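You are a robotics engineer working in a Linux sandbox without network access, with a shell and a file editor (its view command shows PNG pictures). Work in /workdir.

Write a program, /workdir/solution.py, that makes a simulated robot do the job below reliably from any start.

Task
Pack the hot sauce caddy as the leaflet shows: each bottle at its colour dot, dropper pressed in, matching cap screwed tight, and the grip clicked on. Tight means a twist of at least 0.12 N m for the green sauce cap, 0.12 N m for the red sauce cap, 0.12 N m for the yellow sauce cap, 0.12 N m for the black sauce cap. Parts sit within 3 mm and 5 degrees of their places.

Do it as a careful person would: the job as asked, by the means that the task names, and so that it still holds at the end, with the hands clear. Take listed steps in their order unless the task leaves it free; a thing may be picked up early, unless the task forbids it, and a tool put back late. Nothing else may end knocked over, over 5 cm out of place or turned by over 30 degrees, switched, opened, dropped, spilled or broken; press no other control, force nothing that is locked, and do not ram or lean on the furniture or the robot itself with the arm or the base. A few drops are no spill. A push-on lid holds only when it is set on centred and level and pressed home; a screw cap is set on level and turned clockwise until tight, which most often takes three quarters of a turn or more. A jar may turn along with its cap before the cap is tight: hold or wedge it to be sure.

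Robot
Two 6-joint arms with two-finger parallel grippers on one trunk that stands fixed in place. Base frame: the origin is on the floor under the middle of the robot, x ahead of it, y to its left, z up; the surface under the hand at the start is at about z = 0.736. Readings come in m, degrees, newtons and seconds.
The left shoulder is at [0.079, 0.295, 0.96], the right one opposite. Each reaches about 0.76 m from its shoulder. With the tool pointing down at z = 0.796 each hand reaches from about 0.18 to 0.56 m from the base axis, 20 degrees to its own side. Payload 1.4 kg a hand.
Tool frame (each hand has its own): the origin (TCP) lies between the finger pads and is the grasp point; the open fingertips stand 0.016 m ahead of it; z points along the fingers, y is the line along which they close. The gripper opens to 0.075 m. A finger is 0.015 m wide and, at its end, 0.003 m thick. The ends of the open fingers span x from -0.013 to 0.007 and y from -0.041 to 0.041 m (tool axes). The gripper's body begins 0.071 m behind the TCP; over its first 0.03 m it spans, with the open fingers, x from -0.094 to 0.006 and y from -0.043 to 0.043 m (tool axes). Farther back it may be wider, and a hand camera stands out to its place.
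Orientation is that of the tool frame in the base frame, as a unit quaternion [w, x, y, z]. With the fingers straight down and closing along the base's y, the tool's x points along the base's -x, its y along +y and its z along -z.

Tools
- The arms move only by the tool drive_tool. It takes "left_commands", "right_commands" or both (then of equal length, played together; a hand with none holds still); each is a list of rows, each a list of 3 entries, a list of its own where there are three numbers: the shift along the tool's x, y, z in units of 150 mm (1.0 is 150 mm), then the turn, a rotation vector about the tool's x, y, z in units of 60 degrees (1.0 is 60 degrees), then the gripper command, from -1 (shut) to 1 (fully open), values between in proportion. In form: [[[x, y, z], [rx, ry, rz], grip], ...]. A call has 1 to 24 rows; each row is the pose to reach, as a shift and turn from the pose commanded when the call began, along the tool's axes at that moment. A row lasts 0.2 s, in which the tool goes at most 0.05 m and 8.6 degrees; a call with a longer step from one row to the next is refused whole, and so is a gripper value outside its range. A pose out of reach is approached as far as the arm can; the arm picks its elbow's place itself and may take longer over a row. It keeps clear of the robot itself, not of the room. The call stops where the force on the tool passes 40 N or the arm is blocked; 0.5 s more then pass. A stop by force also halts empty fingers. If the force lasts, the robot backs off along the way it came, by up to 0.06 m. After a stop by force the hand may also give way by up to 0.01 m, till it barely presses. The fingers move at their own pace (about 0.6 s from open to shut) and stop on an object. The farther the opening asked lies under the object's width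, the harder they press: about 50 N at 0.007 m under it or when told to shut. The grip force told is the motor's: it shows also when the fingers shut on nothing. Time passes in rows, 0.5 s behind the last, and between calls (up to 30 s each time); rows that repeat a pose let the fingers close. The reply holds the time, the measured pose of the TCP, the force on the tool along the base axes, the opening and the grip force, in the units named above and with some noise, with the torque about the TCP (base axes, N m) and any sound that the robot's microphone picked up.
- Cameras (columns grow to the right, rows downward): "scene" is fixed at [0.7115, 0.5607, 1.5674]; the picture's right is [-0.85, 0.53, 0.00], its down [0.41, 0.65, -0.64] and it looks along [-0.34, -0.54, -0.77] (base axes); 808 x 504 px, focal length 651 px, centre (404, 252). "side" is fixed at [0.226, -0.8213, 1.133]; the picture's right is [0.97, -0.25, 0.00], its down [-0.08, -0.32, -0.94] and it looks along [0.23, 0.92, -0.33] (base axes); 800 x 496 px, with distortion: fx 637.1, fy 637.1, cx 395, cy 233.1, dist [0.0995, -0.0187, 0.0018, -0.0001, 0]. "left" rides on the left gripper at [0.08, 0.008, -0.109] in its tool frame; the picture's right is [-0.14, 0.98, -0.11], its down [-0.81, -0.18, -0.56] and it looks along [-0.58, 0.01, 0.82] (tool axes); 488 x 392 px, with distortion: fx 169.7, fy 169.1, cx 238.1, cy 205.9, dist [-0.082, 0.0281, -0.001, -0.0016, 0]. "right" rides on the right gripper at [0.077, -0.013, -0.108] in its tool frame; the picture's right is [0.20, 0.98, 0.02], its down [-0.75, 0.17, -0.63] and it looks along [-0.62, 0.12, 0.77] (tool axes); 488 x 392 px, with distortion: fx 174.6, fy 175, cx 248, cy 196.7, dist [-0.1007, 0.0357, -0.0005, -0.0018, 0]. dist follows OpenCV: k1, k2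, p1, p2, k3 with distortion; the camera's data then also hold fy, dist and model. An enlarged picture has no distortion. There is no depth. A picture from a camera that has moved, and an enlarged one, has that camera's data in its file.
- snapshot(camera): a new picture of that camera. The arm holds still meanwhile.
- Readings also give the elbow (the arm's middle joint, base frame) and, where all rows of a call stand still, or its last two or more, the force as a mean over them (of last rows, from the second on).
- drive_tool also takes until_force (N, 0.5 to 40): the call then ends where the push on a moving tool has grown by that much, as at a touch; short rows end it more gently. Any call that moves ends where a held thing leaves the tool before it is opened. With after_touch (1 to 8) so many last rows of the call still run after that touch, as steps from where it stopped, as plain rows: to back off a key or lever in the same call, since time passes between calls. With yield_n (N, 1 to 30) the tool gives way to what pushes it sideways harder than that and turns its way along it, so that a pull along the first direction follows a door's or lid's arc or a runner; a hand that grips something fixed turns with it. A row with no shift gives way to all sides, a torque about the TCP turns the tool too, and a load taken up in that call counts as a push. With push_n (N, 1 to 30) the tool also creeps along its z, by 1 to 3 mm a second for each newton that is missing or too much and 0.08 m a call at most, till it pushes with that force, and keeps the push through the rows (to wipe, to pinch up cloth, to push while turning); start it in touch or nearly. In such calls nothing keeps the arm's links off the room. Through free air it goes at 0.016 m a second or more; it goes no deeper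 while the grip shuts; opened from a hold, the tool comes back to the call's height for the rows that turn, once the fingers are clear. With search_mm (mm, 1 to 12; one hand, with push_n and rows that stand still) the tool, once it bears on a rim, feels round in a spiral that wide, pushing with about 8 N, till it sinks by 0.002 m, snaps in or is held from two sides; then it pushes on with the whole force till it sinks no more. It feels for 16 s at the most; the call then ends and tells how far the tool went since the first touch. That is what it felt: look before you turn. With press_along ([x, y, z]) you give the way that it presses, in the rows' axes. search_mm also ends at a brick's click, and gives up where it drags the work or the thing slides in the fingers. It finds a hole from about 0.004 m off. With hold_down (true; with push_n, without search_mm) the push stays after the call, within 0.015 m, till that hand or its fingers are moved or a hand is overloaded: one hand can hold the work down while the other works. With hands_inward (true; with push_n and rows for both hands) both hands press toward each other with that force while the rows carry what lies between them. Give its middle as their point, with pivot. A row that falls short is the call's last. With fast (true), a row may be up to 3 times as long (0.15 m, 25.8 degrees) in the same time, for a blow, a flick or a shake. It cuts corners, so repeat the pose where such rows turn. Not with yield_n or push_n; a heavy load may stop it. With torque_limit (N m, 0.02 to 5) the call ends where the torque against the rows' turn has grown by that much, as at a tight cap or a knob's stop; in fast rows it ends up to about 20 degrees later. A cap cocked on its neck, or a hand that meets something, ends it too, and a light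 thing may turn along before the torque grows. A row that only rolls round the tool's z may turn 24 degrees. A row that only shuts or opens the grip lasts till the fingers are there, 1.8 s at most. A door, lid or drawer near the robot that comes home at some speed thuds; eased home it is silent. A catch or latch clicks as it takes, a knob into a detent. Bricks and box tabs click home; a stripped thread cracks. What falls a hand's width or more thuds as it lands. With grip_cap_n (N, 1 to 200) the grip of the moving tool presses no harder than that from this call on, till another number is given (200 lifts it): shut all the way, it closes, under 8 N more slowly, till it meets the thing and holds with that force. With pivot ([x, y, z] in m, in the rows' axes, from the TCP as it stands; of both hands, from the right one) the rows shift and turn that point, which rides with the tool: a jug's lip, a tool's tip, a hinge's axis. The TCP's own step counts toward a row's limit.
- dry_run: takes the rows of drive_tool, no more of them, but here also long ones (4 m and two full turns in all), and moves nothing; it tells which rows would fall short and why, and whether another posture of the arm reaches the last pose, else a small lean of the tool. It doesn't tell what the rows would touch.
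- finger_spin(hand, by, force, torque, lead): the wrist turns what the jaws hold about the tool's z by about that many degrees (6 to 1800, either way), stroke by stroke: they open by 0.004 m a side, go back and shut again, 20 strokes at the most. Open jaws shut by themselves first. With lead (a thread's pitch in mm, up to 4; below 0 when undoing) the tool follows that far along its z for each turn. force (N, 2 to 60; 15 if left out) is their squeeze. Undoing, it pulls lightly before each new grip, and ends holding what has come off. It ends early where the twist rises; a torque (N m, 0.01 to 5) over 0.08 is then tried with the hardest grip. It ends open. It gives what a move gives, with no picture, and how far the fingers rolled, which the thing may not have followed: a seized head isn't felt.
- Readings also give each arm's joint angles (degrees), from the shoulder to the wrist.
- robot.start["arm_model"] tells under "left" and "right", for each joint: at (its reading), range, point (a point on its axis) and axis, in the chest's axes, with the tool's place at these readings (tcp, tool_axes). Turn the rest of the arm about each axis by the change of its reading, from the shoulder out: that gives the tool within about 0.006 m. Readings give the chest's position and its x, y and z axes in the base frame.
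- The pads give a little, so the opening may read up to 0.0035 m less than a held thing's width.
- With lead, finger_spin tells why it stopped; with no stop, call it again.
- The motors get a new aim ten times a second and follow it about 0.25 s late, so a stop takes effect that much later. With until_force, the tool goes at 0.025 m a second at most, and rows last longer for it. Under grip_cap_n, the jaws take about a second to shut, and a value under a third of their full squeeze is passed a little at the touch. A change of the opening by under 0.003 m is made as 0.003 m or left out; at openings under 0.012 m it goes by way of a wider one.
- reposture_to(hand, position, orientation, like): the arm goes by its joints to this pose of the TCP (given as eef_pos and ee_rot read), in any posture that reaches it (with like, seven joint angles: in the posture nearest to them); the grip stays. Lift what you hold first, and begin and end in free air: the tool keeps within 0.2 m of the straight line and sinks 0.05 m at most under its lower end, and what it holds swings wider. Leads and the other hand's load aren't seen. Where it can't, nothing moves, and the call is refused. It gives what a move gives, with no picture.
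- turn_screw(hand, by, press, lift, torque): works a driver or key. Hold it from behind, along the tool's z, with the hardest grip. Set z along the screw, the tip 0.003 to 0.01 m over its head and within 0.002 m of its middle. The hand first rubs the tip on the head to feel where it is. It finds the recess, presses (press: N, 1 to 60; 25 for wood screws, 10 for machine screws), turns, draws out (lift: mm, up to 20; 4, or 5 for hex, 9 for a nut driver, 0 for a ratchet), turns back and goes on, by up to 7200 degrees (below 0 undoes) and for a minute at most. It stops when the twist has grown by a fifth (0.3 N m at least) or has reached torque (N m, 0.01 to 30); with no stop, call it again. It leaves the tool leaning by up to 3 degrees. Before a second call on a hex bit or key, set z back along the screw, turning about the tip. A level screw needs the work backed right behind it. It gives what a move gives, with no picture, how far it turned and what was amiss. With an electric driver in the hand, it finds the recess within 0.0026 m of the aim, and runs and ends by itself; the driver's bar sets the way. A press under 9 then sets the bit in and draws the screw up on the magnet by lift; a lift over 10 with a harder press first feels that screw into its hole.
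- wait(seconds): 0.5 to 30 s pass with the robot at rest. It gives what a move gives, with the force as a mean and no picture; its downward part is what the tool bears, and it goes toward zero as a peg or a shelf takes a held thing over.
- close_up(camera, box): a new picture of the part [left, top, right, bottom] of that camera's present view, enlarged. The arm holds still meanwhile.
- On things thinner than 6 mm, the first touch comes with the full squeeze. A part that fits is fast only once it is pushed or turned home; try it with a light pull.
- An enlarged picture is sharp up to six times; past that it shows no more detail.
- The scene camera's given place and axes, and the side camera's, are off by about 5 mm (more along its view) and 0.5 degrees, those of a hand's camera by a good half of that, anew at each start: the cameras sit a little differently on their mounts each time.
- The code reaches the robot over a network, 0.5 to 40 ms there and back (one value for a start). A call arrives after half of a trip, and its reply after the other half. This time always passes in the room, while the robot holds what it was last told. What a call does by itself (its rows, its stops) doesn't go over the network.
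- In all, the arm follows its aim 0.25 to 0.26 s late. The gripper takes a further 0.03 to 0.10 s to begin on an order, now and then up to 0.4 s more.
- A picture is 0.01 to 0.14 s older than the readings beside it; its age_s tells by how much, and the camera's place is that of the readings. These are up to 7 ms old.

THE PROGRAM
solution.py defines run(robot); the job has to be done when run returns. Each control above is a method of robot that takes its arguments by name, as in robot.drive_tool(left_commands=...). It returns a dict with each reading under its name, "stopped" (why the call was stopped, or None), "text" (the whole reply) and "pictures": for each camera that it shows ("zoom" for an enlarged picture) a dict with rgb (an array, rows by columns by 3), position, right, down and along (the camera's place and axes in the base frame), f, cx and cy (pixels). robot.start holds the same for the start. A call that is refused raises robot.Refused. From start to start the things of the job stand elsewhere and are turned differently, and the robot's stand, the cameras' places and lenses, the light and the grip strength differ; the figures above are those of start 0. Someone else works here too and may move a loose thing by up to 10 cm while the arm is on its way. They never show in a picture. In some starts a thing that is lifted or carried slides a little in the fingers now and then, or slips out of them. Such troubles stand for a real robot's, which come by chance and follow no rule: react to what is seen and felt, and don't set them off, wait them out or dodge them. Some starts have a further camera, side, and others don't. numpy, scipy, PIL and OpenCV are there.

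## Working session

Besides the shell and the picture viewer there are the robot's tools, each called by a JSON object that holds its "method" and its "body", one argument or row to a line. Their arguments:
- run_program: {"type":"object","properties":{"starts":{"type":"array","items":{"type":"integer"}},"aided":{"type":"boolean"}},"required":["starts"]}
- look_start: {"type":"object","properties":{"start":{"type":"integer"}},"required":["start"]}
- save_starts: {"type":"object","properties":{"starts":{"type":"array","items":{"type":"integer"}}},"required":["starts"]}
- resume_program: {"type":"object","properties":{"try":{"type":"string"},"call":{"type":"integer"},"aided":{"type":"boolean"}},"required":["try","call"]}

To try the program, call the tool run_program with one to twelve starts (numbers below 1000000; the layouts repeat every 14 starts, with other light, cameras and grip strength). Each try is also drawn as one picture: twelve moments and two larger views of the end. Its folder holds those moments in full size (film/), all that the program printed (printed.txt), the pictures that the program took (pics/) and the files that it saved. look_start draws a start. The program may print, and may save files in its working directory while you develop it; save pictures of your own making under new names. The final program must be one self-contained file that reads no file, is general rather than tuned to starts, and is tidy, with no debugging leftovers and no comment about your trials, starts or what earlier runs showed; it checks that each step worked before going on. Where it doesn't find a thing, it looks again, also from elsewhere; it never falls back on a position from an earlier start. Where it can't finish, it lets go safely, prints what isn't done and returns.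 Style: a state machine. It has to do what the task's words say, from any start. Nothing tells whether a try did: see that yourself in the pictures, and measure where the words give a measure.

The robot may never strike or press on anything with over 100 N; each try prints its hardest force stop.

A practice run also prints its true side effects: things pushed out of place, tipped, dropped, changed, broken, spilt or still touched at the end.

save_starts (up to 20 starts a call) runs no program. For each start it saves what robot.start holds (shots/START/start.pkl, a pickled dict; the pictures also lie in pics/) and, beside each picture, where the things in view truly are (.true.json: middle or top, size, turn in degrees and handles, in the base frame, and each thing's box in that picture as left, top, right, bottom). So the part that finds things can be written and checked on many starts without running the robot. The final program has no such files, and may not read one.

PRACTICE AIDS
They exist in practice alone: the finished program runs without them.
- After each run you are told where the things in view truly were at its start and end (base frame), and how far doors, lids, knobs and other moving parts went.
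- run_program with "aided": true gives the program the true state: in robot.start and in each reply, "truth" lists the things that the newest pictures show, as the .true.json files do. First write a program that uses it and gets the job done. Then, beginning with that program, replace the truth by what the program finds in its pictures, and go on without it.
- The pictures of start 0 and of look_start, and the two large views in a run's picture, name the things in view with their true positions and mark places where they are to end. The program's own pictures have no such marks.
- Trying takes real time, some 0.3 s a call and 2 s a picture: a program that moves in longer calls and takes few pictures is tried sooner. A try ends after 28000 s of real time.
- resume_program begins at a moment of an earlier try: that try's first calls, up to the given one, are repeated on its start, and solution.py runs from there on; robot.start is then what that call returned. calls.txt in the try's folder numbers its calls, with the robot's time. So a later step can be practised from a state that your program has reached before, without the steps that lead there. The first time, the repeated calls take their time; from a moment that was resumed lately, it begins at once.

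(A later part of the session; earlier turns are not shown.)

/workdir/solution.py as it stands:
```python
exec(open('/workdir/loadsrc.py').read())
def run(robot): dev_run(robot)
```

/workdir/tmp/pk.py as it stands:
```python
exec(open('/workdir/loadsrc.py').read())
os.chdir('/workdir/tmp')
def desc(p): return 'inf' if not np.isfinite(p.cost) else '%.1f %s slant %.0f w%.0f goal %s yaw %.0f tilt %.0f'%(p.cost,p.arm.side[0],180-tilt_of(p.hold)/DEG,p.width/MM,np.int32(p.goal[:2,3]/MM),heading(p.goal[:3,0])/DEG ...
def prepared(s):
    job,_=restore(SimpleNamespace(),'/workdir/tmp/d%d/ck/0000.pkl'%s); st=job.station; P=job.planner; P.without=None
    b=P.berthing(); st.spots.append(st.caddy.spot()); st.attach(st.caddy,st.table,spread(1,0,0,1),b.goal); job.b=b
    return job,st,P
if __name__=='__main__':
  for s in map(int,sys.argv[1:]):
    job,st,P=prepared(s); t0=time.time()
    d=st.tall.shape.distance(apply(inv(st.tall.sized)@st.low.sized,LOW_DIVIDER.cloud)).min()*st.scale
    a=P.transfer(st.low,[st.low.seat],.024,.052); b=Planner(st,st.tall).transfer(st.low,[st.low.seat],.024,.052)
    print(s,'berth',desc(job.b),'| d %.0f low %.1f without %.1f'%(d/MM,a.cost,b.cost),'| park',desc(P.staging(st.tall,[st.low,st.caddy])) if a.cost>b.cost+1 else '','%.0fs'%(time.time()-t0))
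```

```bash
cd /workdir && cat devlib.py L ed.py build.py; cat tmp/nr.py; ls tmp | head -100
```

```text
# dev helpers executed after the sources
import sys,time,pickle,traceback
np.set_printoptions(precision=1,suppress=True,linewidth=200,floatmode='fixed')
DEV=SimpleNamespace(log=None,n=0,calls=0,truth=[],pics=True)
def debug(*a):
    if DEV.log is None: DEV.log=open('log.txt','w')
    print('[%d]'%DEV.calls,*a,file=DEV.log,flush=True)
def debug_fit(st,body,first,traces):
    e=st.estimator; x=e.x; out=[]; sur=e.surprise if traces else 0
    for t0 in first:
        view=t0.view; DEV.n+=1; cam=([k for k,c in st.cameras.items() if c.frame is view.frame] or['?'])[0]
        rel=lambda:apply(inv(view.frame.world()),[body.centre])[0]; e.x=e.kept; a=rel(); e.x=x; d=norm(rel()-a)
        ok=[t for t in traces if t.view is view]; f=ok[0] if ok else Trace(view,body,st.blockers())
        if not ok:
            f.merit=0
            if len(f.ids): f.search(4); f.equations(1.3)
        out.append('#%d %s %s%.2f/%.1f d%.1f'%(DEV.n,cam[:2],'' if ok else '!',f.merit,t0.share,d/MM))
        if not DEV.pics: continue
        im=view.rgb.copy()
        for t,c in((t0,(255,0,255)),(f,(0,255,255))):
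            for p in t.pixels: cv2.circle(im,tuple((p*16).astype(int)),8 if t is t0 else 14,c,-1,cv2.LINE_AA,4)
        lo=np.maximum(t0.pixels.min(0)-60,0).astype(int); hi=(t0.pixels.max(0)+60).astype(int); im=im[lo[1]:hi[1],lo[0]:hi[0]].copy()
        cv2.putText(im,'%d %.2f'%(DEV.n,f.merit),(3,14),0,.5,(255,255,0),1)
        os.makedirs('fits',exist_ok=True); cv2.imwrite('fits/%04d.jpg'%DEV.n,im[...,::-1],[1,90])
    debug('  fit',body if isinstance(body,Part) else 'other','x2 %.0f'%sur,' '.join(out))
class Spy:
    def __init__(s,robot): s.r=robot; s.start=robot.start; s.Refused=robot.Refused
    def __getattr__(s,n):
        def f(**k):
            r=getattr(s.r,n)(**k); DEV.calls+=1; DEV.last=r; DEV.time=r.get('time',getattr(DEV,'time',0))
            if r.get('truth'):
                new={t['name'] for t in r['truth']}; DEV.truth=r['truth']+[t for t in DEV.truth if t['name'] not in new]
            if r.get('stopped'): debug('STOPPED',r['stopped'])
            for l in r['text'].split('\n'):
                if n not in('close_up','snapshot') and 'joints allow' not in l and not l.startswith(('time','left_e','right_e','left_f','right_f','left_g','right_g','left_j','right_j','left_m','right_m','chest','truth')): debug('TEXT',l[:300])
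            return r
        return f
def true_pose(t,kind,scale):
    R=rot(2,t['yaw']*DEG)@rot(1,t['tilt']*DEG)
    return pose(R,t['centre']-R@(kind.shape.centre*scale))
def seed(st,truth,noise=3):
    scale=[t for t in truth if t['name']=='tall divider'][0]['size'][2]/.176; dr=iter(st.droppers)
    for t in truth:
        n=t['name']; w=n.split()
        p={'sauce caddy':st.caddy,'low divider':st.low,'tall divider':st.tall,'caddy grip':st.grip}.get(n) or (next(dr) if n=='dropper insert' else st.bottles[w[0]] if w[-1]=='bottle' else st.caps[w[0]] if w[-1]=='cap' else None)
        if p: st.attach(p,st.table,spread(noise,noise if p is not st.caddy else 0,.2,noise),true_pose(t,p.kind,scale)); p.found=True
        if p is st.caddy: st.table.T[2,3]=t['foot_top_z'][0]; p.frame.T[2,3]=0
    return scale
def show(p): T=p.pose; return '%s %s yaw %.1f tilt %.1f'%(p,p.centre/MM,heading(T[:3,0])/DEG,tilt_of(T)/DEG)
def versus(st,p):
    c=[t for t in DEV.truth if t['name'].split()[-1] in (p.kind.name.split()[-1],'insert' if p.kind is DROPPER else '')]
    if not c: return show(p)
    t=min(c,key=lambda t:norm(t['centre']-p.centre)); return show(p)+' | true %s yaw %s tilt %s'%(np.array(t['centre'])/MM,t['yaw'],t['tilt'])
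def offline(s):
    import dev_util
    st=Station(SimpleNamespace(start=dev_util.load(s))); DEV.truth=dev_util.truth(s); st.estimator.size=seed(st,DEV.truth); return st
def debug_move(a,start,path,sense,shy,free):
    with open('moves.pkl','ab') as f: pickle.dump(dict(call=DEV.calls,side=a.side,start=start,path=np.array(path),sense=sense,shy=shy,free=free,q=a.q,aim=a.aim,push=a.push,extra=a.extra,lead=a.lead(a.q,sense),held=str(a.held),force=a.force,torque=a.torque,who=sys._getframe(2).f_code.co_name),f)
def offset(part):
    E=inv(part.seat)@part.pose; return '%s t%s'%(E[:3,3]/MM,E[:2,2]/DEG)+('' if part.kind.round else ' y%.1f'%((heading(E[:3,0])/DEG+90)%180-90))
def _names(robot):
    d={n:v for n,v in globals().items() if isinstance(v,(type,Kind)) and n!='SimpleNamespace'}; d.update({n+'.shape':v.shape for n,v in list(d.items()) if isinstance(v,Kind)}); d['robot']=robot; return d
def checkpoint(job,state):
    ids={id(v):n for n,v in _names(job.robot).items()}; os.makedirs('ck',exist_ok=True)
    with open('ck/%04d.pkl'%DEV.calls,'wb') as f:
        p=pickle.Pickler(f); p.persistent_id=lambda o:ids.get(id(o)); p.dump((job,state.name,DEV.calls,DEV.truth))
    _libc.malloc_trim(0); import resource
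    if DEV.calls!=getattr(DEV,'ck',-1) or state.name in('DONE','GIVE_UP'): debug('STATE',state.name,'t %.0f cpu %.0f mb %d'%(getattr(DEV,'time',0),time.process_time(),resource.getrusage(0).ru_maxrss//1000))
    DEV.ck=DEV.calls
def restore(robot,file):
    names=_names(robot); u=pickle.Unpickler(open(glob.glob(file)[0],'rb')); u.persistent_load=names.get
    job,state,DEV.calls,DEV.truth=u.load(); upgrade(job); return job,State[state]
def dev_run(robot,hook=None):
    robot=Spy(robot)
    try:
        if robot.start.get('time',1)>0:
            job,state=restore(robot,open('/workdir/resume.txt').read().strip()); job.station.call('wait',seconds=.5)
        else: job,state=Job(robot),State.SURVEY
        if hook: hook(job)
        job.run(state)
    except Exception: debug(traceback.format_exc()); print(traceback.format_exc()[-150:])
def resume(robot,file,make=lambda r:Station(r)):
    file=glob.glob('/workdir/runs/'+file+'.pkl')[0]; d=pickle.load(open(file,'rb')); now=robot.start
    robot.start=d.get('start') or pickle.load(open('/workdir/shots/%s/start.pkl'%file.split('start')[1].split('/')[0],'rb'))
    made=make(robot); st=getattr(made,'station',made); e=st.estimator; m=e.members; e.P=np.pad(d['P'],(0,len(e.x)-len(d['P']))); e.size=d['size']
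    for f,s in zip(m[:m.index(st.table)+1],d['members']):
        if isinstance(f,Frame): f.parent=None if s['parent'] is None else m[s['parent']]; f.T=s['T']
        else: f.__dict__.update(s); f.held=None if s['held'] is None else st.parts[s['held']]
    for a in st.arms: a.read(now)
    DEV.more=d['more']; return made
def assembled(st,x,y,yaw,capz=124):
    s=st.scale*MM; c=st.caddy.frame; z=np.zeros(6); c.place(st.table,pose(rot(2,yaw*DEG),(x,y,0)),z)
    st.low.frame.place(c,pose(rot(2,np.pi/2),(0,0,FLOOR*s)),z); st.tall.frame.place(c,pose(p=(0,0,FLOOR*s)),z)
    for col,cell,d in zip(COLOURS,CELLS,st.droppers):
        b=st.bottles[col].frame; b.place(c,pose(p=np.array([*cell,1])*(DOT_X,DOT_Y,FLOOR)*s),z); d.frame.place(b,pose(p=132.5*s*UP),z); st.caps[col].frame.place(b,pose(p=capz*s*UP),z)
def replay(s,k=0,st=None,make=lambda r:Station(r)):
    d=sorted(glob.glob('/workdir/runs/*_start%d/survey0.pkl'%s))[-1].rsplit('/',1)[0]; S=pickle.load(open(d+'/survey%d.pkl'%k,'rb')); cache={}; made=None
    if st is None: made=resume(SimpleNamespace(start=S['last']),d.split('/')[-1]+'/aside%d'%k,make); st=getattr(made,'station',made)
    else:
        for a in st.arms: a.read(S['last'])
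    def close_up(camera,box):
        c=st.cameras[camera]; zoom=c.size[0]/(box[2]-box[0]); f=c.f*zoom; hi=bool(f>1.15*S['panos'][camera,False]['f'] and (camera,True) in S['panos']); p=S['panos'][camera,hi]; DEV.calls+=1
        if (camera,hi) not in cache: cache[camera,hi]=cv2.imread(d+'/pano%d_%s_%d.jpg'%(k,camera,hi))[...,::-1].copy()
        m=((np.array(box[:2])+box[2:])/2-c.centre)/c.f; u=m
        for _ in range(9): r2=min(u@u,3); u=m/(1+c.bulge[0]*r2+c.bulge[1]*r2**2)
        cen=c.size/2-u*f; g=f/p['f']; sh=cen-.5-g*(np.array([p['cx'],p['cy']])-.5)
        if abs(g-1)<.03: g=1.; f=p['f']; sh=np.round(cen-np.array([p['cx'],p['cy']])); cen=sh+[p['cx'],p['cy']]
        return {'pictures':{'zoom':dict(rgb=cv2.warpAffine(cache[camera,hi],np.column_stack([g*np.eye(2),sh]),c.size.tolist()),f=f,cx=cen[0],cy=cen[1])}}
    for n,c in st.cameras.items(): c.panorama=lambda pts,n=n,c=c:View(dict(S['panos'][n,False],rgb=cv2.imread(d+'/pano%d_%s_0.jpg'%(k,n))[...,::-1]),c.frame)
    st.robot.close_up=close_up; DEV.truth=S['truth']; return made or st

import ctypes,fcntl
_libc=ctypes.CDLL('libc.so.6')
_survey=Job.survey
def _locked(job):
    f=None
    while not f and any(not p.found and p.kind.grasps for p in job.station.parts):
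        for k in range(3):
            g=open('/tmp/slot%d'%k,'w')
            try: fcntl.flock(g,fcntl.LOCK_EX|fcntl.LOCK_NB); f=g; break
            except OSError: g.close()
        else: import select; select.select([],[],[],2)
    try: return _survey(job)
    finally: _libc.malloc_trim(0); f and f.close()
Job.survey=_locked
def fake_read(arm,q,gap=.06):
    T=arm.forward(q); s=arm.side
    arm.read({s+'_joint angles':np.insert(q/DEG,2,0),s+'_ee_rot':np.roll(Rotation.from_matrix(T[:3,:3]).as_quat(),1),s+'_eef_pos':T[:3,3],'chest position':np.array([0,0,.96]),s+'_finger_gap':gap,s+'_ft_torque':[0,0,0],s+'_force':[0,0,0]})
def picture_of(run,call):
    import json
    d='/workdir/runs/'+run; calls=[l.split() for l in open(d+'/calls.txt')]; k=[int(c[0]) for c in calls if c[-1]=='close_up'].index(call)
    f=sorted(glob.glob(d+'/pics/*zoom*.png'),key=lambda f:int(f.split('/')[-1].split('_')[0]))[k]
    p=json.load(open(f[:-4]+'.json')); p['rgb']=cv2.imread(f)[...,::-1].copy(); return p
def upgrade(job):
    st=job.station
    if not hasattr(st,'trunk'):
        st.trunk=Body(trunk_shape(),Frame(st.estimator)); st.mishaps=[]
    job.planner.without=None
    for p in st.parts: p.__dict__.setdefault('misses',0)
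#!/bin/bash
# L run from to [width] [-f]
awk -v a=$2 -v b=$3 '{n=substr($1,2)+0} n>=a&&n<=b' /workdir/runs/$1/log.txt | { [ "$5" = -f ] && grep -v "settle\|route" || grep -v "  fit\|settle\|route\|candidate"; } | sed 's/  */ /g;s/\[ /[/g' | cut -c1-${4:-150}
import glob
def sub(name,a,b,count=1):
    p=glob.glob(f'/workdir/src/*{name}*.py')[0] if '.' not in name else '/workdir/'+name
    s=open(p).read(); assert a in s,(name,a[:60]); open(p,'w').write(s.replace(a,b) if count==0 else s.replace(a,b,count))
def between(name,a,b,new):
    p=glob.glob(f'/workdir/src/*{name}*.py')[0] if '.' not in name else '/workdir/'+name
    s=open(p).read(); i=s.index(a); j=s.index(b,i+1) if b else len(s); open(p,'w').write(s[:i]+new+s[j:])
# python build.py [dev]  -> solution.py (final self-contained, or the dev loader)
import glob,sys,shutil
if 'dev' in sys.argv: shutil.copy('/workdir/tmp/sol_dev.py','/workdir/solution.py'); sys.exit()
s=''.join(l for f in sorted(glob.glob('/workdir/src/*.py')) for l in open(f) if not l.rstrip().endswith('# DEV'))
compile(s,'solution.py','exec'); assert 'debug' not in s
open('/workdir/tmp/final.py','w').write(s)
if 'keep' not in sys.argv: open('/workdir/solution.py','w').write(s)
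print(len(s.split('\n')),'lines')
import sys; A=sys.argv[1:]; sys.argv=sys.argv[:1]
exec(open('/workdir/tmp/pk.py').read())
def moves(run):
    h=open('/workdir/runs/%s/moves.pkl'%run,'rb'); M=[]
    while 1:
        try: M.append(pickle.load(h))
        except EOFError: return M
def at(run,call,gap=.033):
    f=[f for f in sorted(glob.glob('/workdir/runs/%s/ck/*'%run)) if int(f[-8:-4])<=call][-1]
    job,_=restore(SimpleNamespace(),f); st=job.station; M=moves(run)
    for a in st.arms: fake_read(a,[m for m in M if m['call']<=call and m['side']==a.side][-1]['q'],gap)
    return job,st
def nearest(st,a):
    o=st.partner(a); N=['f0','f1','palm','cam','wrist']; out=[]
    for n,b in zip(N,a.hand_at(a.q,a.gap)):
        loc=b.shape.cloud(4*MM); p=apply(b.sized,loc)
        for m,c in list(zip(N,o.hand_at(o.q,o.gap)))+[(str(k),k) for k in st.known()]:
            l=apply(inv(c.sized),p); d=c.shape.distance(l); out.append((d.min()/MM,n,np.int32(loc[d.argmin()]/MM),m,np.int32(l[d.argmin()]/MM)))
    for r in sorted(out,key=lambda r:r[0])[:7]: print('%.1f'%r[0],*r[1:])
    print('elbow',elbow_room(a.spine(a.q),o.spine(o.q))/MM,'q',a.q/DEG,o.q/DEG)
if A:
    job,st=at(A[0],int(A[1])); nearest(st,st.arms[A[2]=='r'])
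a.png
a.txt
a0.png
an.py
b.png
b.py
b.txt
bd.py
ck
col.pkl
col.py
d0
d1
d10
d11
d12
d2
d3
d4
d5
d6
d7
d8
d9
det.py
dr.py
e.py
e1.py
e2.py
e3.py
e4.py
e5.py
final.py
fitp.py
fitq.py
fits
fr.py
gen.py
handov.py
kp.py
leaf12.pkl
leaf4.pkl
leaf7.pkl
lo.py
log.txt
lowplan.py
ly.py
mc.py
mem.py
mer.py
nr.py
o1
o1.txt
o2
o2.txt
pairs.npy
pk.py
pl.py
prof.py
q4.py
ref.py
rt.py
rt0.py
sc.py
sc2.py
sc3.py
screwplan.py
sol_cap.py
sol_dev.py
sol_insert.py
sol_screw.py
sol_survey.py
sol_twohand.py
t.py
t1.py
t2.py
twohand.py
```

```bash
cd /workdir && grep -n "TROUBLE\|STOPPED\|LOST\|MISSING" runs/038_start3/log.txt | cut -c1-160 | head -40; grep -n "TROUBLE\|STOPPED\|LOST\|MISSING" runs/038_start5/log.txt | cut -c1-160 | head -12;  grep -n "TROUBLE\|STOPPED\|LOST\|MISSING" runs/038_start10/log.txt | cut -c1-160 | head -20
```

```text
136:[282] STOPPED stopped in row 5 (left hand): the held thing left the tool; the commanded pose is now the measured one
138:[282] TROUBLE BOTTLES the left arm was stopped: stopped in row 5 (left hand): the held thing left the tool; the commanded pose is now the measured one
143:[290] LOST black bottle
504:[1192] TROUBLE CAPS the green cap doesn't enter its seat
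659:[1672] STOPPED stopped in row 10 (left hand): the held thing left the tool; the commanded pose is now the measured one
662:[1672] TROUBLE CAPS the left arm was stopped: stopped in row 10 (left hand): the held thing left the tool; the commanded pose is now the measured one
667:[1680] LOST black cap
941:[2580] TROUBLE CAPS the black cap doesn't enter its seat
946:[2588] TROUBLE RECOVER the black cap can't be set down as it is held
951:[2596] TROUBLE RECOVER the black cap can't be set down as it is held
956:[2604] TROUBLE RECOVER the black cap can't be set down as it is held
961:[2612] TROUBLE RECOVER the black cap can't be set down as it is held
966:[2620] TROUBLE RECOVER the black cap can't be set down as it is held
971:[2628] TROUBLE RECOVER the black cap can't be set down as it is held
976:[2636] TROUBLE RECOVER the black cap can't be set down as it is held
981:[2644] TROUBLE RECOVER the black cap can't be set down as it is held
986:[2652] TROUBLE RECOVER the black cap can't be set down as it is held
991:[2660] TROUBLE RECOVER the black cap can't be set down as it is held
996:[2668] TROUBLE RECOVER the black cap can't be set down as it is held
1001:[2676] TROUBLE RECOVER the black cap can't be set down as it is held
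1006:[2684] TROUBLE RECOVER the black cap can't be set down as it is held
1011:[2692] TROUBLE RECOVER the black cap can't be set down as it is held
1016:[2700] TROUBLE RECOVER the black cap can't be set down as it is held
1021:[2708] TROUBLE RECOVER the black cap can't be set down as it is held
1026:[2716] TROUBLE RECOVER the black cap can't be set down as it is held
1031:[2724] TROUBLE RECOVER the black cap can't be set down as it is held
1036:[2732] TROUBLE RECOVER the black cap can't be set down as it is held
1041:[2740] TROUBLE RECOVER the black cap can't be set down as it is held
1046:[2748] TROUBLE RECOVER the black cap can't be set down as it is held
1051:[2755] TROUBLE GIVE_UP the black cap can't be set down as it is held
104:[198] TROUBLE DIVIDERS the low divider is stuck on its way in
113:[211] STOPPED stopped in row 13 (right hand): the held thing left the tool; the commanded pose is now the measured one
116:[211] TROUBLE SURVEY the right arm was stopped: stopped in row 13 (right hand): the held thing left the tool; the commanded pose is now the measured one
121:[219] LOST low divider
154:[327] TROUBLE DIVIDERS no hand can move the low divider
180:[400] TROUBLE DIVIDERS no hand can move the low divider
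206:[472] TROUBLE DIVIDERS no hand can move the low divider
232:[545] TROUBLE DIVIDERS no hand can move the low divider
258:[621] TROUBLE DIVIDERS no hand can move the low divider
296:[746] MISSING low divider [ 605.2 -229.4  747.9] yaw -82.4 tilt 89.5 | true [ 568.0 -186.0  849.0] yaw 105.0 tilt 0
298:[746] TROUBLE DIVIDERS the low divider isn't in sight
333:[870] MISSING low divider [ 605.2 -229.4  747.8] yaw -82.4 tilt 89.5 | true [ 568.0 -186.0  849.0] yaw 105.0 tilt 0
68:[109] MISSING dropper [  0.0   0.0 757.9] yaw 0.0 tilt 0.0 | true [387.0 -23.0 765.0] yaw -25.0 tilt 0
96:[213] MISSING dropper [  0.0   0.0 757.4] yaw 0.0 tilt 0.0 | true [387.0 -23.0 765.0] yaw -25.0 tilt 0
184:[428] TROUBLE DIVIDERS the tall divider doesn't enter its seat
448:[1104] TROUBLE DROPPERS the dropper isn't where it was
492:[1195] TROUBLE DROPPERS the fingers missed the dropper
516:[1251] TROUBLE DROPPERS the fingers missed the dropper
543:[1315] TROUBLE DROPPERS the dropper can't be set down as it is held
561:[1349] TROUBLE DROPPERS the dropper can't be set down as it is held
579:[1381] TROUBLE DROPPERS the dropper can't be set down as it is held
630:[1494] TROUBLE DROPPERS the dropper isn't where it was
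925:[2428] TROUBLE TIGHTEN the hands can't get at the red cap
939:[2458] TROUBLE TIGHTEN the hands can't get at the red cap
953:[2490] TROUBLE TIGHTEN the hands can't get at the red cap
967:[2523] TROUBLE TIGHTEN the hands can't get at the red cap
981:[2553] TROUBLE TIGHTEN the hands can't get at the red cap
995:[2583] TROUBLE TIGHTEN the hands can't get at the red cap
1009:[2613] TROUBLE TIGHTEN the hands can't get at the red cap
1023:[2646] TROUBLE TIGHTEN the hands can't get at the red cap
1037:[2676] TROUBLE TIGHTEN the hands can't get at the red cap
1051:[2706] TROUBLE TIGHTEN the red cap has been tried too often
```

```bash
cd /workdir && ./L 038_start3 1060 1200 170 | head -40; echo ......; ./L 038_start3 1680 1800 170 | head -20; echo .....; ./L 038_start3 2330 2582 190 | head -50
```

```text
[1072] line_up 20.55 green cap [371.3 36.8 925.4] yaw -15.0 tilt 2.4 | true [369.0 40.0 924.0] yaw 11.0 tilt 3 || green bottle [372.3 24.3 809.3] yaw 0.0 tilt 0.4 | true 
[1077] regain left [0.1 -0.3 -0.2 0.4 0.3 -0.1]
[1090] regain left [0.0 -0.3 -0.2 0.4 0.3 0.0]
[1103] regain left [0.1 -0.3 -0.2 0.4 0.4 0.0]
[1116] regain left [0.0 -0.3 -0.2 0.5 0.4 -0.1]
[1129] regain left [0.0 -0.3 -0.2 0.4 0.3 0.0]
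[1142] regain left [0.1 -0.4 -0.2 0.4 0.4 -0.1]
[1155] regain left [0.1 -0.3 -0.2 0.4 0.4 0.1]
[1168] regain left [-0.0 -0.3 -0.2 0.4 0.4 -0.1]
[1181] regain left [0.0 -0.2 -0.1 0.3 0.3 0.0]
[1190] peck 7 [-0.9 2.6 16.8] t[-0.1 -0.6] of 10.6 [-2.0 2.7 8.8]
[1191] peck 7 [-1.0 5.8 16.5] t[0.0 -1.4] of 10.6 [-1.4 1.6 8.8]
[1192] TROUBLE CAPS the green cap doesn't enter its seat
[1192] STATE RECOVER t 924 cpu 74 mb 479
[1194] regain right [0.1 0.1 -0.1 0.1 0.1 0.0]
[1200] regain left [0.0 0.0 0.1 0.0 0.1 -0.1]
......
[1680] regain left [-0.0 0.0 -0.0 -0.0 -0.0 -0.0]
[1680] LOST black cap
[1685] STATE SURVEY t 1377 cpu 96 mb 479
[1734] rival 1.06 > 0.35
[1734] found black cap [483.2 188.7 758.4] yaw 18.6 tilt 89.3 | true [482.0 191.0 757.0] yaw -177.0 tilt 91
[1734] STATE CADDY t 1384 cpu 99 mb 479
[1734] fetch yellow cap direct 1.5 plan 1.5 left [0.5 0.0 27.3] slant 0 goal [374.3 79.8 867.8] 0
[1747] grasp yellow cap [420.9 221.9 759.8] yaw -7.5 tilt 0.3 | true [420.0 226.0 758.0] yaw 83.0 tilt 0 gap 25.8 of 26.7
[1751] held yellow cap [424.2 221.1 775.6] yaw -7.5 tilt 0.2 | true [423.0 225.0 774.0] yaw 83.0 tilt 1 [-0.1 0.1 0.0] [-0.4 -0.2 0.5]
[1764] line_up 7.84 yellow cap [373.6 80.8 910.3] yaw 74.9 tilt 0.6 | true [371.0 84.0 909.0] yaw 165.0 tilt 0 || yellow bottle [374.1 79.3 809.2] yaw -0.3 tilt 0.5 | tru
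[1775] line_up 0.56 yellow cap [375.6 79.3 895.0] yaw 74.8 tilt 1.2 | true [373.0 83.0 893.0] yaw 165.0 tilt 1 || yellow bottle [374.1 79.5 809.2] yaw -0.3 tilt 0.5 | tru
[1777] peck 0 [-1.3 0.4 6.7] t[1.7 -0.5] of 10.6 [-1.7 0.9 0.2]
[1780] press 4 [-2.2 1.4 -0.7] t[0.5 -0.3] [-0.6 0.3 2.2] []
[1780] down [-2.2 1.4 -0.7] t[0.5 -0.3] [-0.6 0.3 2.2]
[1790] inserted [0.1 -0.2 -0.2] t[0.0 0.0] yellow cap [371.2 80.7 881.8] yaw 74.7 tilt 0.5 | true [369.0 84.0 880.0] yaw 165.0 tilt 0 || yellow bottle [370.6 81.1 809.2] 
[1790] judge yellow cap True [0.1 -0.2 -0.2] t[0.0 0.0]
[1790] STATE CAPS t 1429 cpu 102 mb 479
[1790] screwing yellow cap right cost 6.2 slant 14 stroke 70
.....
[2331] stroke [0.0 -0.0 -5.7] t[-0.1 0.1] force 44 twist 0.10 idle 0.03 gap 25.8 [-2.3 0.2 7.7] true [431.0 30.0 874.0] yaw 35.0 tilt 0 true [431.0 30.0 807.0] yaw 172.0 tilt 0
[2349] stroke [0.0 -0.0 -5.9] t[-0.1 0.1] force 48 twist 0.54 idle 0.03 gap 25.5 [-2.7 -0.1 7.9] true [432.0 30.0 874.0] yaw 18.0 tilt 0 true [431.0 30.0 807.0] yaw 172.0 tilt 0
[2368] judge red bottle True [0.5 0.4 -0.2] t[-0.2 0.3]
[2368] STATE BOTTLES t 2047 cpu 128 mb 479
[2368] fetch black cap direct 4.6 plan 4.6 left [-8.8 0.0 18.5] slant 80 goal [433.0 77.7 866.7] 0
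[2381] grasp black cap [483.2 188.7 758.1] yaw 19.1 tilt 89.3 | true [482.0 191.0 757.0] yaw -176.0 tilt 90 gap 25.8 of 26.7
[2385] held black cap [480.4 188.9 771.3] yaw -6.5 tilt 90.4 | true [479.0 191.0 770.0] yaw -176.0 tilt 90 [-0.0 1.2 0.1] [-0.1 -0.1 0.1]
[2396] line_up 6.73 black cap [432.4 79.3 907.4] yaw -60.4 tilt 1.3 | true [431.0 81.0 906.0] yaw -24.0 tilt 180 || black bottle [433.0 77.7 808.3] yaw -0.2 tilt 0.2 | true [431.0 81.0 807.0
[2402] regain left [-0.0 -0.0 -0.0 -0.1 -0.0 -0.0]
[2419] line_up 2.74 black cap [436.1 76.6 901.2] yaw -60.3 tilt 1.8 | true [434.0 78.0 900.0] yaw -24.0 tilt 177 || black bottle [434.3 76.8 808.4] yaw -0.2 tilt 0.2 | true [433.0 80.0 807.0
[2424] regain left [-0.0 0.0 0.0 -0.2 -0.1 0.0]
[2441] line_up 3.23 black cap [436.1 75.1 901.6] yaw -60.9 tilt 2.4 | true [434.0 77.0 900.0] yaw -25.0 tilt 177 || black bottle [434.8 76.2 808.4] yaw -0.2 tilt 0.3 | true [433.0 80.0 807.0
[2446] regain left [0.0 -0.0 -0.0 -0.2 -0.2 0.0]
[2463] line_up 3.41 black cap [438.0 74.9 901.7] yaw -60.6 tilt 2.5 | true [437.0 78.0 900.0] yaw -24.0 tilt 177 || black bottle [435.2 76.1 808.4] yaw -0.2 tilt 0.4 | true [434.0 80.0 807.0
[2468] regain left [-0.0 -0.1 -0.1 -0.1 -0.1 0.0]
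[2481] regain left [0.0 0.0 0.0 -0.2 -0.2 0.1]
[2494] regain left [-0.1 -0.1 -0.0 -0.1 -0.2 0.0]
[2507] regain left [-0.0 0.0 -0.1 -0.1 -0.0 0.0]
[2520] regain left [0.1 -0.1 -0.0 -0.1 -0.1 0.0]
[2533] regain left [0.1 -0.1 -0.0 -0.1 0.1 0.0]
[2546] regain left [0.1 -0.1 -0.1 -0.0 -0.1 0.0]
[2559] regain left [0.1 -0.1 -0.0 -0.1 0.0 0.0]
[2572] regain left [-0.1 0.0 -0.0 -0.1 0.1 0.0]
[2580] TROUBLE CAPS the black cap doesn't enter its seat
[2580] STATE RECOVER t 2276 cpu 135 mb 479
[2582] regain right [0.0 0.0 -0.0 0.0 -0.1 0.1]
```

```bash
cd /workdir && awk '{n=substr($1,2)+0} n>=985&&n<=1092' runs/038_start3/log.txt | grep -v "  fit" | sed 's/  */ /g;s/\[ /[/g' | cut -c1-200; cat mv.py; python mv.py 038_start3 1015 1035 | cut -c1-200
```

```text
[985] held green cap [398.3 301.9 774.0] yaw -5.8 tilt 0.6 | true [397.0 306.0 772.0] yaw 20.0 tilt 0 [0.1 0.3 -0.0] [-0.3 -0.2 0.3]
[985] route left cost 0.71 [15.3 9.9] 111 [0 2 65 1]
[999] line_up 21.06 green cap [367.7 35.6 925.7] yaw -14.6 tilt 2.0 | true [365.0 39.0 924.0] yaw 12.0 tilt 2 || green bottle [371.2 24.0 809.3] yaw 0.0 tilt 0.4 | true [369.0 28.0 807.0] yaw -98.0 ti
[1005] regain left [0.1 -0.3 -0.0 0.4 0.4 0.0]
[1013] settle [20.4 20.5 20.8 20.6 21.0 21.6 21.3 21.2 20.9 20.8 20.4 20.4 20.2]
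[1024] line_up 20.99 green cap [369.2 36.7 925.3] yaw -15.0 tilt 2.1 | true [367.0 40.0 924.0] yaw 11.0 tilt 3 || green bottle [371.6 24.1 809.3] yaw 0.0 tilt 0.4 | true [370.0 28.0 807.0] yaw -98.0 t
[1029] regain left [0.1 -0.3 -0.2 0.4 0.3 0.0]
[1037] settle [21.0 20.8 20.6 20.6 20.8 21.2 21.0 20.8 20.7 20.6 20.4 20.4 20.4]
[1048] line_up 20.43 green cap [370.6 36.4 925.4] yaw -15.0 tilt 2.3 | true [368.0 40.0 924.0] yaw 11.0 tilt 3 || green bottle [372.0 24.2 809.3] yaw 0.0 tilt 0.4 | true [370.0 28.0 807.0] yaw -98.0 t
[1053] regain left [0.1 -0.4 -0.1 0.5 0.3 -0.0]
[1061] settle [20.4 20.5 20.7 20.7 20.5 21.0 21.0 20.9 20.9 20.9 20.8 20.6 20.4]
[1072] line_up 20.55 green cap [371.3 36.8 925.4] yaw -15.0 tilt 2.4 | true [369.0 40.0 924.0] yaw 11.0 tilt 3 || green bottle [372.3 24.3 809.3] yaw 0.0 tilt 0.4 | true [371.0 28.0 807.0] yaw -98.0 t
[1077] regain left [0.1 -0.3 -0.2 0.4 0.3 -0.1]
[1085] settle [20.5 20.8 20.7 20.7 20.6 21.1 21.0 20.9 20.8 20.7 20.6 19.7 19.8]
[1090] regain left [0.0 -0.3 -0.2 0.4 0.3 0.0]
import pickle,sys,numpy as np
np.set_printoptions(precision=1,suppress=True,linewidth=200,floatmode='fixed')
def moves(run):
    f=open('/workdir/runs/%s/moves.pkl'%run,'rb'); out=[]
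    while True:
        try: out.append(pickle.load(f))
        except EOFError: return out
if __name__=='__main__':
    D=np.pi/180; F=lambda v,p=1:' '.join('%.*f'%(p,x) for x in v)
    for m in moves(sys.argv[1]):
        if int(sys.argv[2])<=m['call']<=int(sys.argv[3]):
            print(m['call'],m['side'][0],m['who'][:6],'q',F(m['q']/D),'| want',F((m['path'][-1]-m['start'])/D),'| miss',F((m['q']-m['path'][-1])/D),'| F',F(m['force'],0))
1025 l settle q 43.9 36.5 65.9 74.5 88.9 -30.8 | want -0.2 3.3 1.2 -4.4 -2.5 -0.1 | miss 0.1 -3.3 -1.2 4.3 2.5 0.1 | F -2 0 19
1026 l settle q 43.9 36.5 66.0 74.4 88.9 -30.9 | want -0.1 3.3 1.2 -4.3 -2.5 -0.1 | miss 0.1 -3.4 -1.2 4.2 2.5 0.0 | F -2 -1 20
1027 l settle q 43.9 36.5 66.0 74.3 88.9 -30.9 | want -0.1 3.4 1.2 -4.2 -2.5 -0.0 | miss 0.1 -3.4 -1.2 4.2 2.5 0.0 | F -1 -1 20
1028 l settle q 43.8 36.5 66.0 74.3 88.9 -30.8 | want -0.1 3.4 1.2 -4.2 -2.5 -0.0 | miss 0.0 -3.4 -1.2 4.2 2.5 0.1 | F -3 -1 21
1030 l settle q 43.9 36.4 66.1 74.4 88.9 -31.0 | want -0.0 3.6 1.4 -4.6 -2.8 -0.1 | miss 0.0 -3.4 -1.1 4.2 2.5 -0.1 | F -1 -0 20
1031 l settle q 43.9 36.5 66.0 74.3 88.9 -30.7 | want -0.0 3.4 1.1 -4.2 -2.5 0.2 | miss 0.0 -3.4 -1.2 4.2 2.5 0.1 | F -2 0 20
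1032 l settle q 43.9 36.4 66.1 74.3 88.9 -30.9 | want -0.0 3.4 1.2 -4.2 -2.5 -0.2 | miss 0.0 -3.4 -1.1 4.1 2.5 0.0 | F -1 -0 20
1033 l settle q 43.8 36.4 66.0 74.2 88.9 -30.9 | want -0.0 3.4 1.1 -4.1 -2.5 -0.0 | miss -0.0 -3.4 -1.2 4.1 2.5 0.0 | F -0 -1 22
1034 l settle q 43.8 36.4 66.0 74.2 88.9 -31.0 | want -0.0 3.4 1.2 -4.1 -2.5 -0.0 | miss -0.0 -3.4 -1.1 4.1 2.5 -0.1 | F -3 1 22
1035 l settle q 43.8 36.4 66.0 74.2 88.9 -30.7 | want -0.0 3.4 1.1 -4.1 -2.5 0.2 | miss 0.0 -3.4 -1.2 4.0 2.5 0.0 | F -3 0 21
```

```bash
cd /workdir && ./L 038_start3 965 985 170; python mv.py 038_start3 984 1003 | cut -c1-200; python tmp/nr.py 038_start3 999 l
```

```text
[966] judge dropper True [0.1 -0.2 0.2] t[0.3 -0.2]
[966] STATE DROPPERS t 693 cpu 69 mb 479
[966] fetch green cap direct 1.4 plan 1.4 left [0.3 -0.4 27.3] slant 0 goal [371.3 23.9 867.8] 0
[980] grasp green cap [399.2 301.9 759.7] yaw -5.9 tilt 0.3 | true [398.0 306.0 758.0] yaw 20.0 tilt 0 gap 25.8 of 26.7
[985] held green cap [398.3 301.9 774.0] yaw -5.8 tilt 0.6 | true [397.0 306.0 772.0] yaw 20.0 tilt 0 [0.1 0.3 -0.0] [-0.3 -0.2 0.3]
987 l travel q 44.1 38.9 61.6 78.5 88.1 -30.5 | want 39.4 9.4 -49.3 39.4 -0.4 30.1 | miss -0.1 -1.3 -0.7 3.0 0.7 0.1 | F -1 2 8
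1000 l glide q 44.4 37.9 63.5 76.8 88.6 -30.8 | want 0.1 0.8 3.7 -6.2 -1.6 -0.3 | miss 0.2 -1.9 -1.8 4.6 2.2 0.0 | F 1 -1 15
1001 l settle q 44.0 37.3 64.6 76.0 88.7 -30.8 | want -0.5 1.6 3.6 -6.5 -2.2 -0.0 | miss 0.1 -2.2 -2.6 5.6 2.3 0.0 | F -1 -2 18
1002 l settle q 44.0 36.9 65.2 75.5 88.9 -30.8 | want -0.1 2.2 2.6 -5.6 -2.3 -0.0 | miss 0.1 -2.6 -2.0 5.2 2.4 0.0 | F -1 -2 19
1003 l settle q 44.0 36.8 65.4 75.3 88.8 -30.7 | want -0.1 2.6 2.0 -5.1 -2.4 -0.0 | miss 0.1 -2.7 -1.8 4.9 2.3 0.1 | F -1 -2 21
10.9 f1 [ 1  0 16] tall divider [ 18  10 186]
24.5 f0 [-6  0 16] tall divider [ 49  27 186]
36.5 f0 [-6  0 16] dropper [-19  -1  54]
36.7 f1 [-6  0 16] dropper [13  7 54]
45.2 f0 [ 1 -3 16] dropper [-24 -49  54]
45.3 f1 [-6  0 16] dropper [ 14 -47  54]
45.4 f1 [-6  0 16] dropper [-46   7  54]
elbow 179.2068087989689 q [ 44.1  38.9  61.6  78.5  88.1 -30.5] [ -5.2   5.3  94.6  64.0  74.3 -33.2]
```

```bash
cd /workdir && awk '{n=substr($1,2)+0} (n>=1725&&n<=1734)||(n>=2369&&n<=2397)' runs/038_start3/log.txt | grep "fit black cap" | cut -c1-200; cat m.py; ls runs/038_start3 runs/038_start3/pics | head -20
```

```text
[1734]   fit black cap x2 0 #766 le 0.70/1.0 d1.0 #767 sc 0.99/1.0 d0.9 #768 si 0.86/1.0 d0.9
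[2375]   fit black cap x2 2 #1022 le 0.72/1.0 d0.9 #1023 sc 0.97/1.0 d0.0 #1024 si 0.86/0.9 d0.0
[2379]   fit black cap x2 2 #1025 le 0.78/1.0 d0.3 #1026 sc 0.99/1.0 d0.0
[2385]   fit black cap x2 1 #1027 le 0.85/0.9 d0.5 #1028 sc 0.97/0.8 d0.6
[2396]   fit black cap x2 5 #1035 le 0.89/0.8 d1.4 #1036 ri 0.79/0.6 d1.5 #1037 sc 0.78/0.8 d1.4
import sys,os
from dev_util import *
# m.py run cols width ids/files...
run,cols,w=sys.argv[1],int(sys.argv[2]),int(sys.argv[3]); ims=[]
d=(glob.glob(f'/workdir/runs/{run}') or [run])[0]
for f in sys.argv[4:]:
    i=rd(f'{d}/fits/{int(f):04d}.jpg' if f.isdigit() else f'{d}/{f}'); k=min(w/i.shape[1],.72*w/i.shape[0])
    ims.append(cv2.resize(i,None,fx=k,fy=k,interpolation=cv2.INTER_AREA if k<1 else cv2.INTER_CUBIC))
save('a.png',tile(ims,cols))
runs/038_start3:
calls.txt
ck
film
film.png
fits
log.txt
moves.pkl
printed.txt
solution.pyls: cannot access 'runs/038_start3/pics': No such file or directory
```

```bash
cd /workdir && cat src/55_search.py
```

```text
# ---------------------------------------------------------------- searching

class Search:
    """Looks for things all over the table, in one wide view from each camera. The arms hold still meanwhile."""

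    def __init__(self, station):
        self.station, self.refuted = station, []
        points = np.vstack([station.workspace(0.04) + height * UP for height in (0, 0.16)])
        self.views = [view for view in (camera.panorama(points) for camera in station.cameras.values()) if view]

    def score(self, part, poses, shifts, grain, views, outline=True):
        """How much the views look like the part at each sized pose under each shift."""
        kind, total, middles = part.kind, 0, apply(poses, [part.shape.centre])[:, 0]
        for view in views:
            shrink = max(1, round(0.45 * grain * view.f / np.median(norm(middles - view.eye))))
            tints = view.tinted(shrink, part.colour or kind.tint)
            score = view.sample(tints, shrink, apply(poses, kind.core), 0, shifts)
            if outline:
                toward = unit(np.einsum("ij,ijk->ik", view.eye - middles, poses[:, :3, :3]))
                angles = np.round(np.array([heading(toward), np.arcsin(toward[:, 2])]).T / (10 * DEG)).astype(int)
                points, tangents = np.swapaxes([part.shape.sketch(*a) for a in angles.tolist()], 0, 1)
                points, ahead = apply(poses, points), apply(poses, points + MM * tangents)
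                across = heading(view.project(ahead)[0] - view.project(points)[0]) / np.pi + 0.5
                layers = np.round(across * view.BINS) % view.BINS
                edges = view.sample(view.ridges(shrink), shrink, points, layers, shifts)
                score = np.sqrt(np.clip(score, 0.02, 0.5) * 2) * (edges + 0.03)
            total = total + score
        return total / (len(views) + 0.5)

    @staticmethod
    def variants(part, rests):
        """The sized poses in which a part can rest over the origin, at every yaw that looks different.

        Of yaws that look alike, it is the one nearest to the part's last.
        """
        kind, scale, poses = part.kind, part.scale, []
        for R in rests:
            T = kind.resting(R, scale, kind.shape.centre) * [scale, scale, scale, 1]
            span = 2 * np.pi / (len(kind.turns) if abs(R[2, 2]) > 0.99 else 1)
            reach = norm(apply(T, kind.shape.vertices)[:, :2]).max()
            yaws = np.linspace(-span / 2, span / 2, int(0.7 * span * reach / kind.grain) + 1, False)
            poses += list(pose(rot(2, heading(part.pose[:3, 0]) + yaws)) @ T)
        return np.array([T for T in poses if kind is not LEAFLET or T[0, 0] > 0.5])

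    def best(self, part, poses, shifts, grain, views, count=1):
        """The best scores among shifted poses, with the poses; none of them close to a better one."""
        load = [other for other in self.station.parts if other is part or other.rides_on([part]) and not other.kind.small]
        scores = np.mean([self.score(each, poses @ inv(part.sized) @ each.sized, shifts, grain, views) for each in load], 0)
        poses, scores = shifted(poses, shifts[scores.argmax(1)]), scores.max(1)
        middles, found = apply(poses, [part.shape.centre])[:, 0], []
        while len(found) < count and scores.max() > -np.inf:
            k = scores.argmax()
            found.append((scores[k], poses[k]))
            scores[norm(middles - middles[k]) < 3 * grain + 0.005] = -np.inf
        return found

    def refine(self, part, T, views):
        """The best score near a sized pose, and the best pose; for a small part, one for each way it can rest."""
        kind, middle, steps = part.kind, apply(T, [part.shape.centre]), np.arange(-2, 3)
        if kind.small:
            views = [view for view in views if view.inside(view.project(middle)[0])[0]
                     and not self.station.hidden(middle, view.eye)[0]] or views
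            shifts = corners(2 * steps, 2 * steps, np.arange(6) * 2.5) * MM + [*middle[0, :2], self.station.level]
            scores, poses = zip(*(self.best(part, shifted(self.variants(part, [R]), shifts[0]), shifts - shifts[0],
                                            kind.grain, views)[0] for R in kind.rests))
            return max(scores[0], 0.9 * max(scores)), poses
        for grain in kind.grain * np.array((0.6,) if kind.grasps else (1, 0.7, 0.45, 0.25)):
            moves = steps * grain / 2
            yaws = np.add.outer(moves[1:4] / part.radius, (0, np.pi) if kind.round else 0).ravel()
            shifts = corners(moves, moves, moves[1:4] if kind.grasps else (0,))
            score, T = self.best(part, pose(rot(2, yaws), middle) @ shifted(T, -middle), shifts, grain, views)[0]
        return score, [T]

    def candidates(self, part, rests, views):
        """Likely scores and sized poses of a part that rests on the table or on a board."""
        kind, station = part.kind, self.station
        tiles, steps = station.workspace(8 * kind.grain), (np.arange(8) - 3.5) * kind.grain
        shifts = corners(steps, steps, (0,) if kind in GROUNDED else (0, BOARD_TOP * MM * station.scale))
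        variants = self.variants(part, rests)
        specks = pose(np.eye(3) * 0.01, tiles + apply(variants[0], kind.core).mean(0) * UP)
        tints = self.score(part, specks, shifts, kind.grain, views, outline=False).max(1)
        poses = shifted(variants, tiles[tints >= 0.15 * tints.max(), None]).reshape(-1, 4, 4)
        rough = [T for _, T in self.best(part, poses, shifts, kind.grain, views, 40) if self.vacant(part, T)]
        return [self.refine(part, T, views) for T in rough[:24 if kind.grasps else 5]]

    def vacant(self, part, T):
        """Whether a part at a sized pose would stay out of the things that are known."""
        points = apply(T, np.vstack([part.kind.core, [part.shape.centre]]))
        return all(other.shape.distance(apply(inv(other.sized), points)).min() > 0 for other in self.station.known()
                   if other.kind.grasps or part.kind in GROUNDED)

    def outline(self, board):
        """Finds the sides of the board on which bottles and caps stand, as the clearest straight edges round them."""
        station, half = self.station, board.shape.vertices.max(0) * board.scale
        spots = [part.spot() for part in station.bottles + station.caps if part.found]
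        spots = [spot for spot in spots if spot[2] > station.level + half[2] / 2]
        if not spots:
            return False
        T = pose(p=(*np.mean(spots, 0)[:2], station.level))
        sides, reach = np.full(4, 0.08), np.arange(50, 240, 1.5) * MM
        for span, count in ((42, 29), (3, 7), (0.8, 5)):
            yaws, scores = np.linspace(-span, span, count) * DEG, np.zeros((count, 4, len(reach)))
            for k, view in itertools.product(range(4), self.views):
                frames = T @ pose(rot(2, yaws + k * np.pi / 2))
                points = apply(frames, corners(reach, np.linspace(-sides[k - 1], sides[k - 3], 18)[1:-1], half[2:]))
                inner, outer = (np.float32(view.project(points + by * frames[:, None, :3, 0])[0]) for by in (-0.002, 0.002))
                change = np.subtract(*(cv2.remap(view.tone, p, None, cv2.INTER_LINEAR) for p in (inner, outer)))
                seen = view.shows(inner) & view.shows(outer)
                for flags, some in zip(seen, points):
                    flags[flags] = ~station.hidden(some[flags], view.eye, board, 4 * MM)
                change = (change * seen[..., None]).reshape(count, len(reach), -1, 3).mean(2)
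                scores[:, k] += np.sqrt(norm(change) + 4) * (reach > apply(inv(frames), spots)[..., :1].max(1))
            best = scores.max(2).sum(1).argmax()
            T, sides = T @ pose(rot(2, yaws[best])), reach[scores[best].argmax(1)]
        station.attach(board, station.table, spread(3, 0, 0, 2), T @ pose(p=(*(sides[:2] - sides[2:]) / 2, 0)))
        board.offset = np.diag([*(sides[:2] + sides[2:]) / (2 * half[:2]), 1, 1])
        return True

    def confirm(self, part, poses):
        """If close views bear out a part at one of some sized poses, it is found and located there."""
        station = self.station
        T, *others = np.array(poses) / [*[part.scale] * 3, 1]
        sigma = spread(3, 3, 0.15 / part.radius, 0.2 / part.radius)
        if part.kind in GROUNDED:
            T[2, 3], sigma = station.level, spread(3, 0, 0, 2) if station.known() else spread(20, 0, 0, 5)
            turned = heading((inv(part.pose) @ T)[:3, 0])
            others = [T @ pose(rot(2, -np.copysign(np.pi / 2, turned)))]
        standard, last = max((0.79 if station.known() else 0.85) - 0.03 * part.misses, 0.7), part.pose
        station.attach(part, station.table, sigma, T)
        part.found = True
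        if part.colour:
            colours = station.colours(apply(part.sized, part.kind.core), self.views, part)
            part.found = max(COLOURS, key=lambda colour: likeness(colours, colour).sum()) == part.colour
        if part.found and part.kind.grasps:
            views = station.photograph(part, [])
            least = min(sum(Trace(view, part, station.blockers()).share > 0.55 for view in views) // 2, 1 + part.kind.small)
            part.found = station.locate(part, views, least + 1, others, standard=standard) > 0
        if not part.found:
            station.attach(part, station.table, sigma, last)

    def find(self, part):
        """Finds a part wherever it stands or lies. Until something is known, the cameras don't agree closely."""
        if part.kind is BOARD:
            part.found = self.outline(part)
            return
        groups = [self.views] if self.station.known() else [[view] for view in self.views]
        upright, *others = part.kind.rests
        for rests in [[upright]] + [others] * (len(others) > 0 and not part.kind.small):
            found = [candidate for views in groups for candidate in self.candidates(part, rests, views)]
            found = [(score, poses) for score, poses in found if score > 0.1 and not any(
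                kind is part.kind and norm(place - poses[0][:3, 3]) < 0.01 for kind, place in self.refuted)]
            for score, poses in sorted(found, key=lambda candidate: -candidate[0])[:3]:
                debug("candidate", part, "%.2f" % score, poses[0][:3, 3] / MM)  # DEV
                self.confirm(part, poses)
                if part.found:
                    part.misses = 0
                    return
                if not part.colour:
                    self.refuted.append((part.kind, poses[0][:3, 3]))
        part.misses += 1
```

```bash
cd /workdir && python m.py 038_start3 4 300 766 767 768 1022 1025 1026 1027 1028
```

```text
(no output)
```

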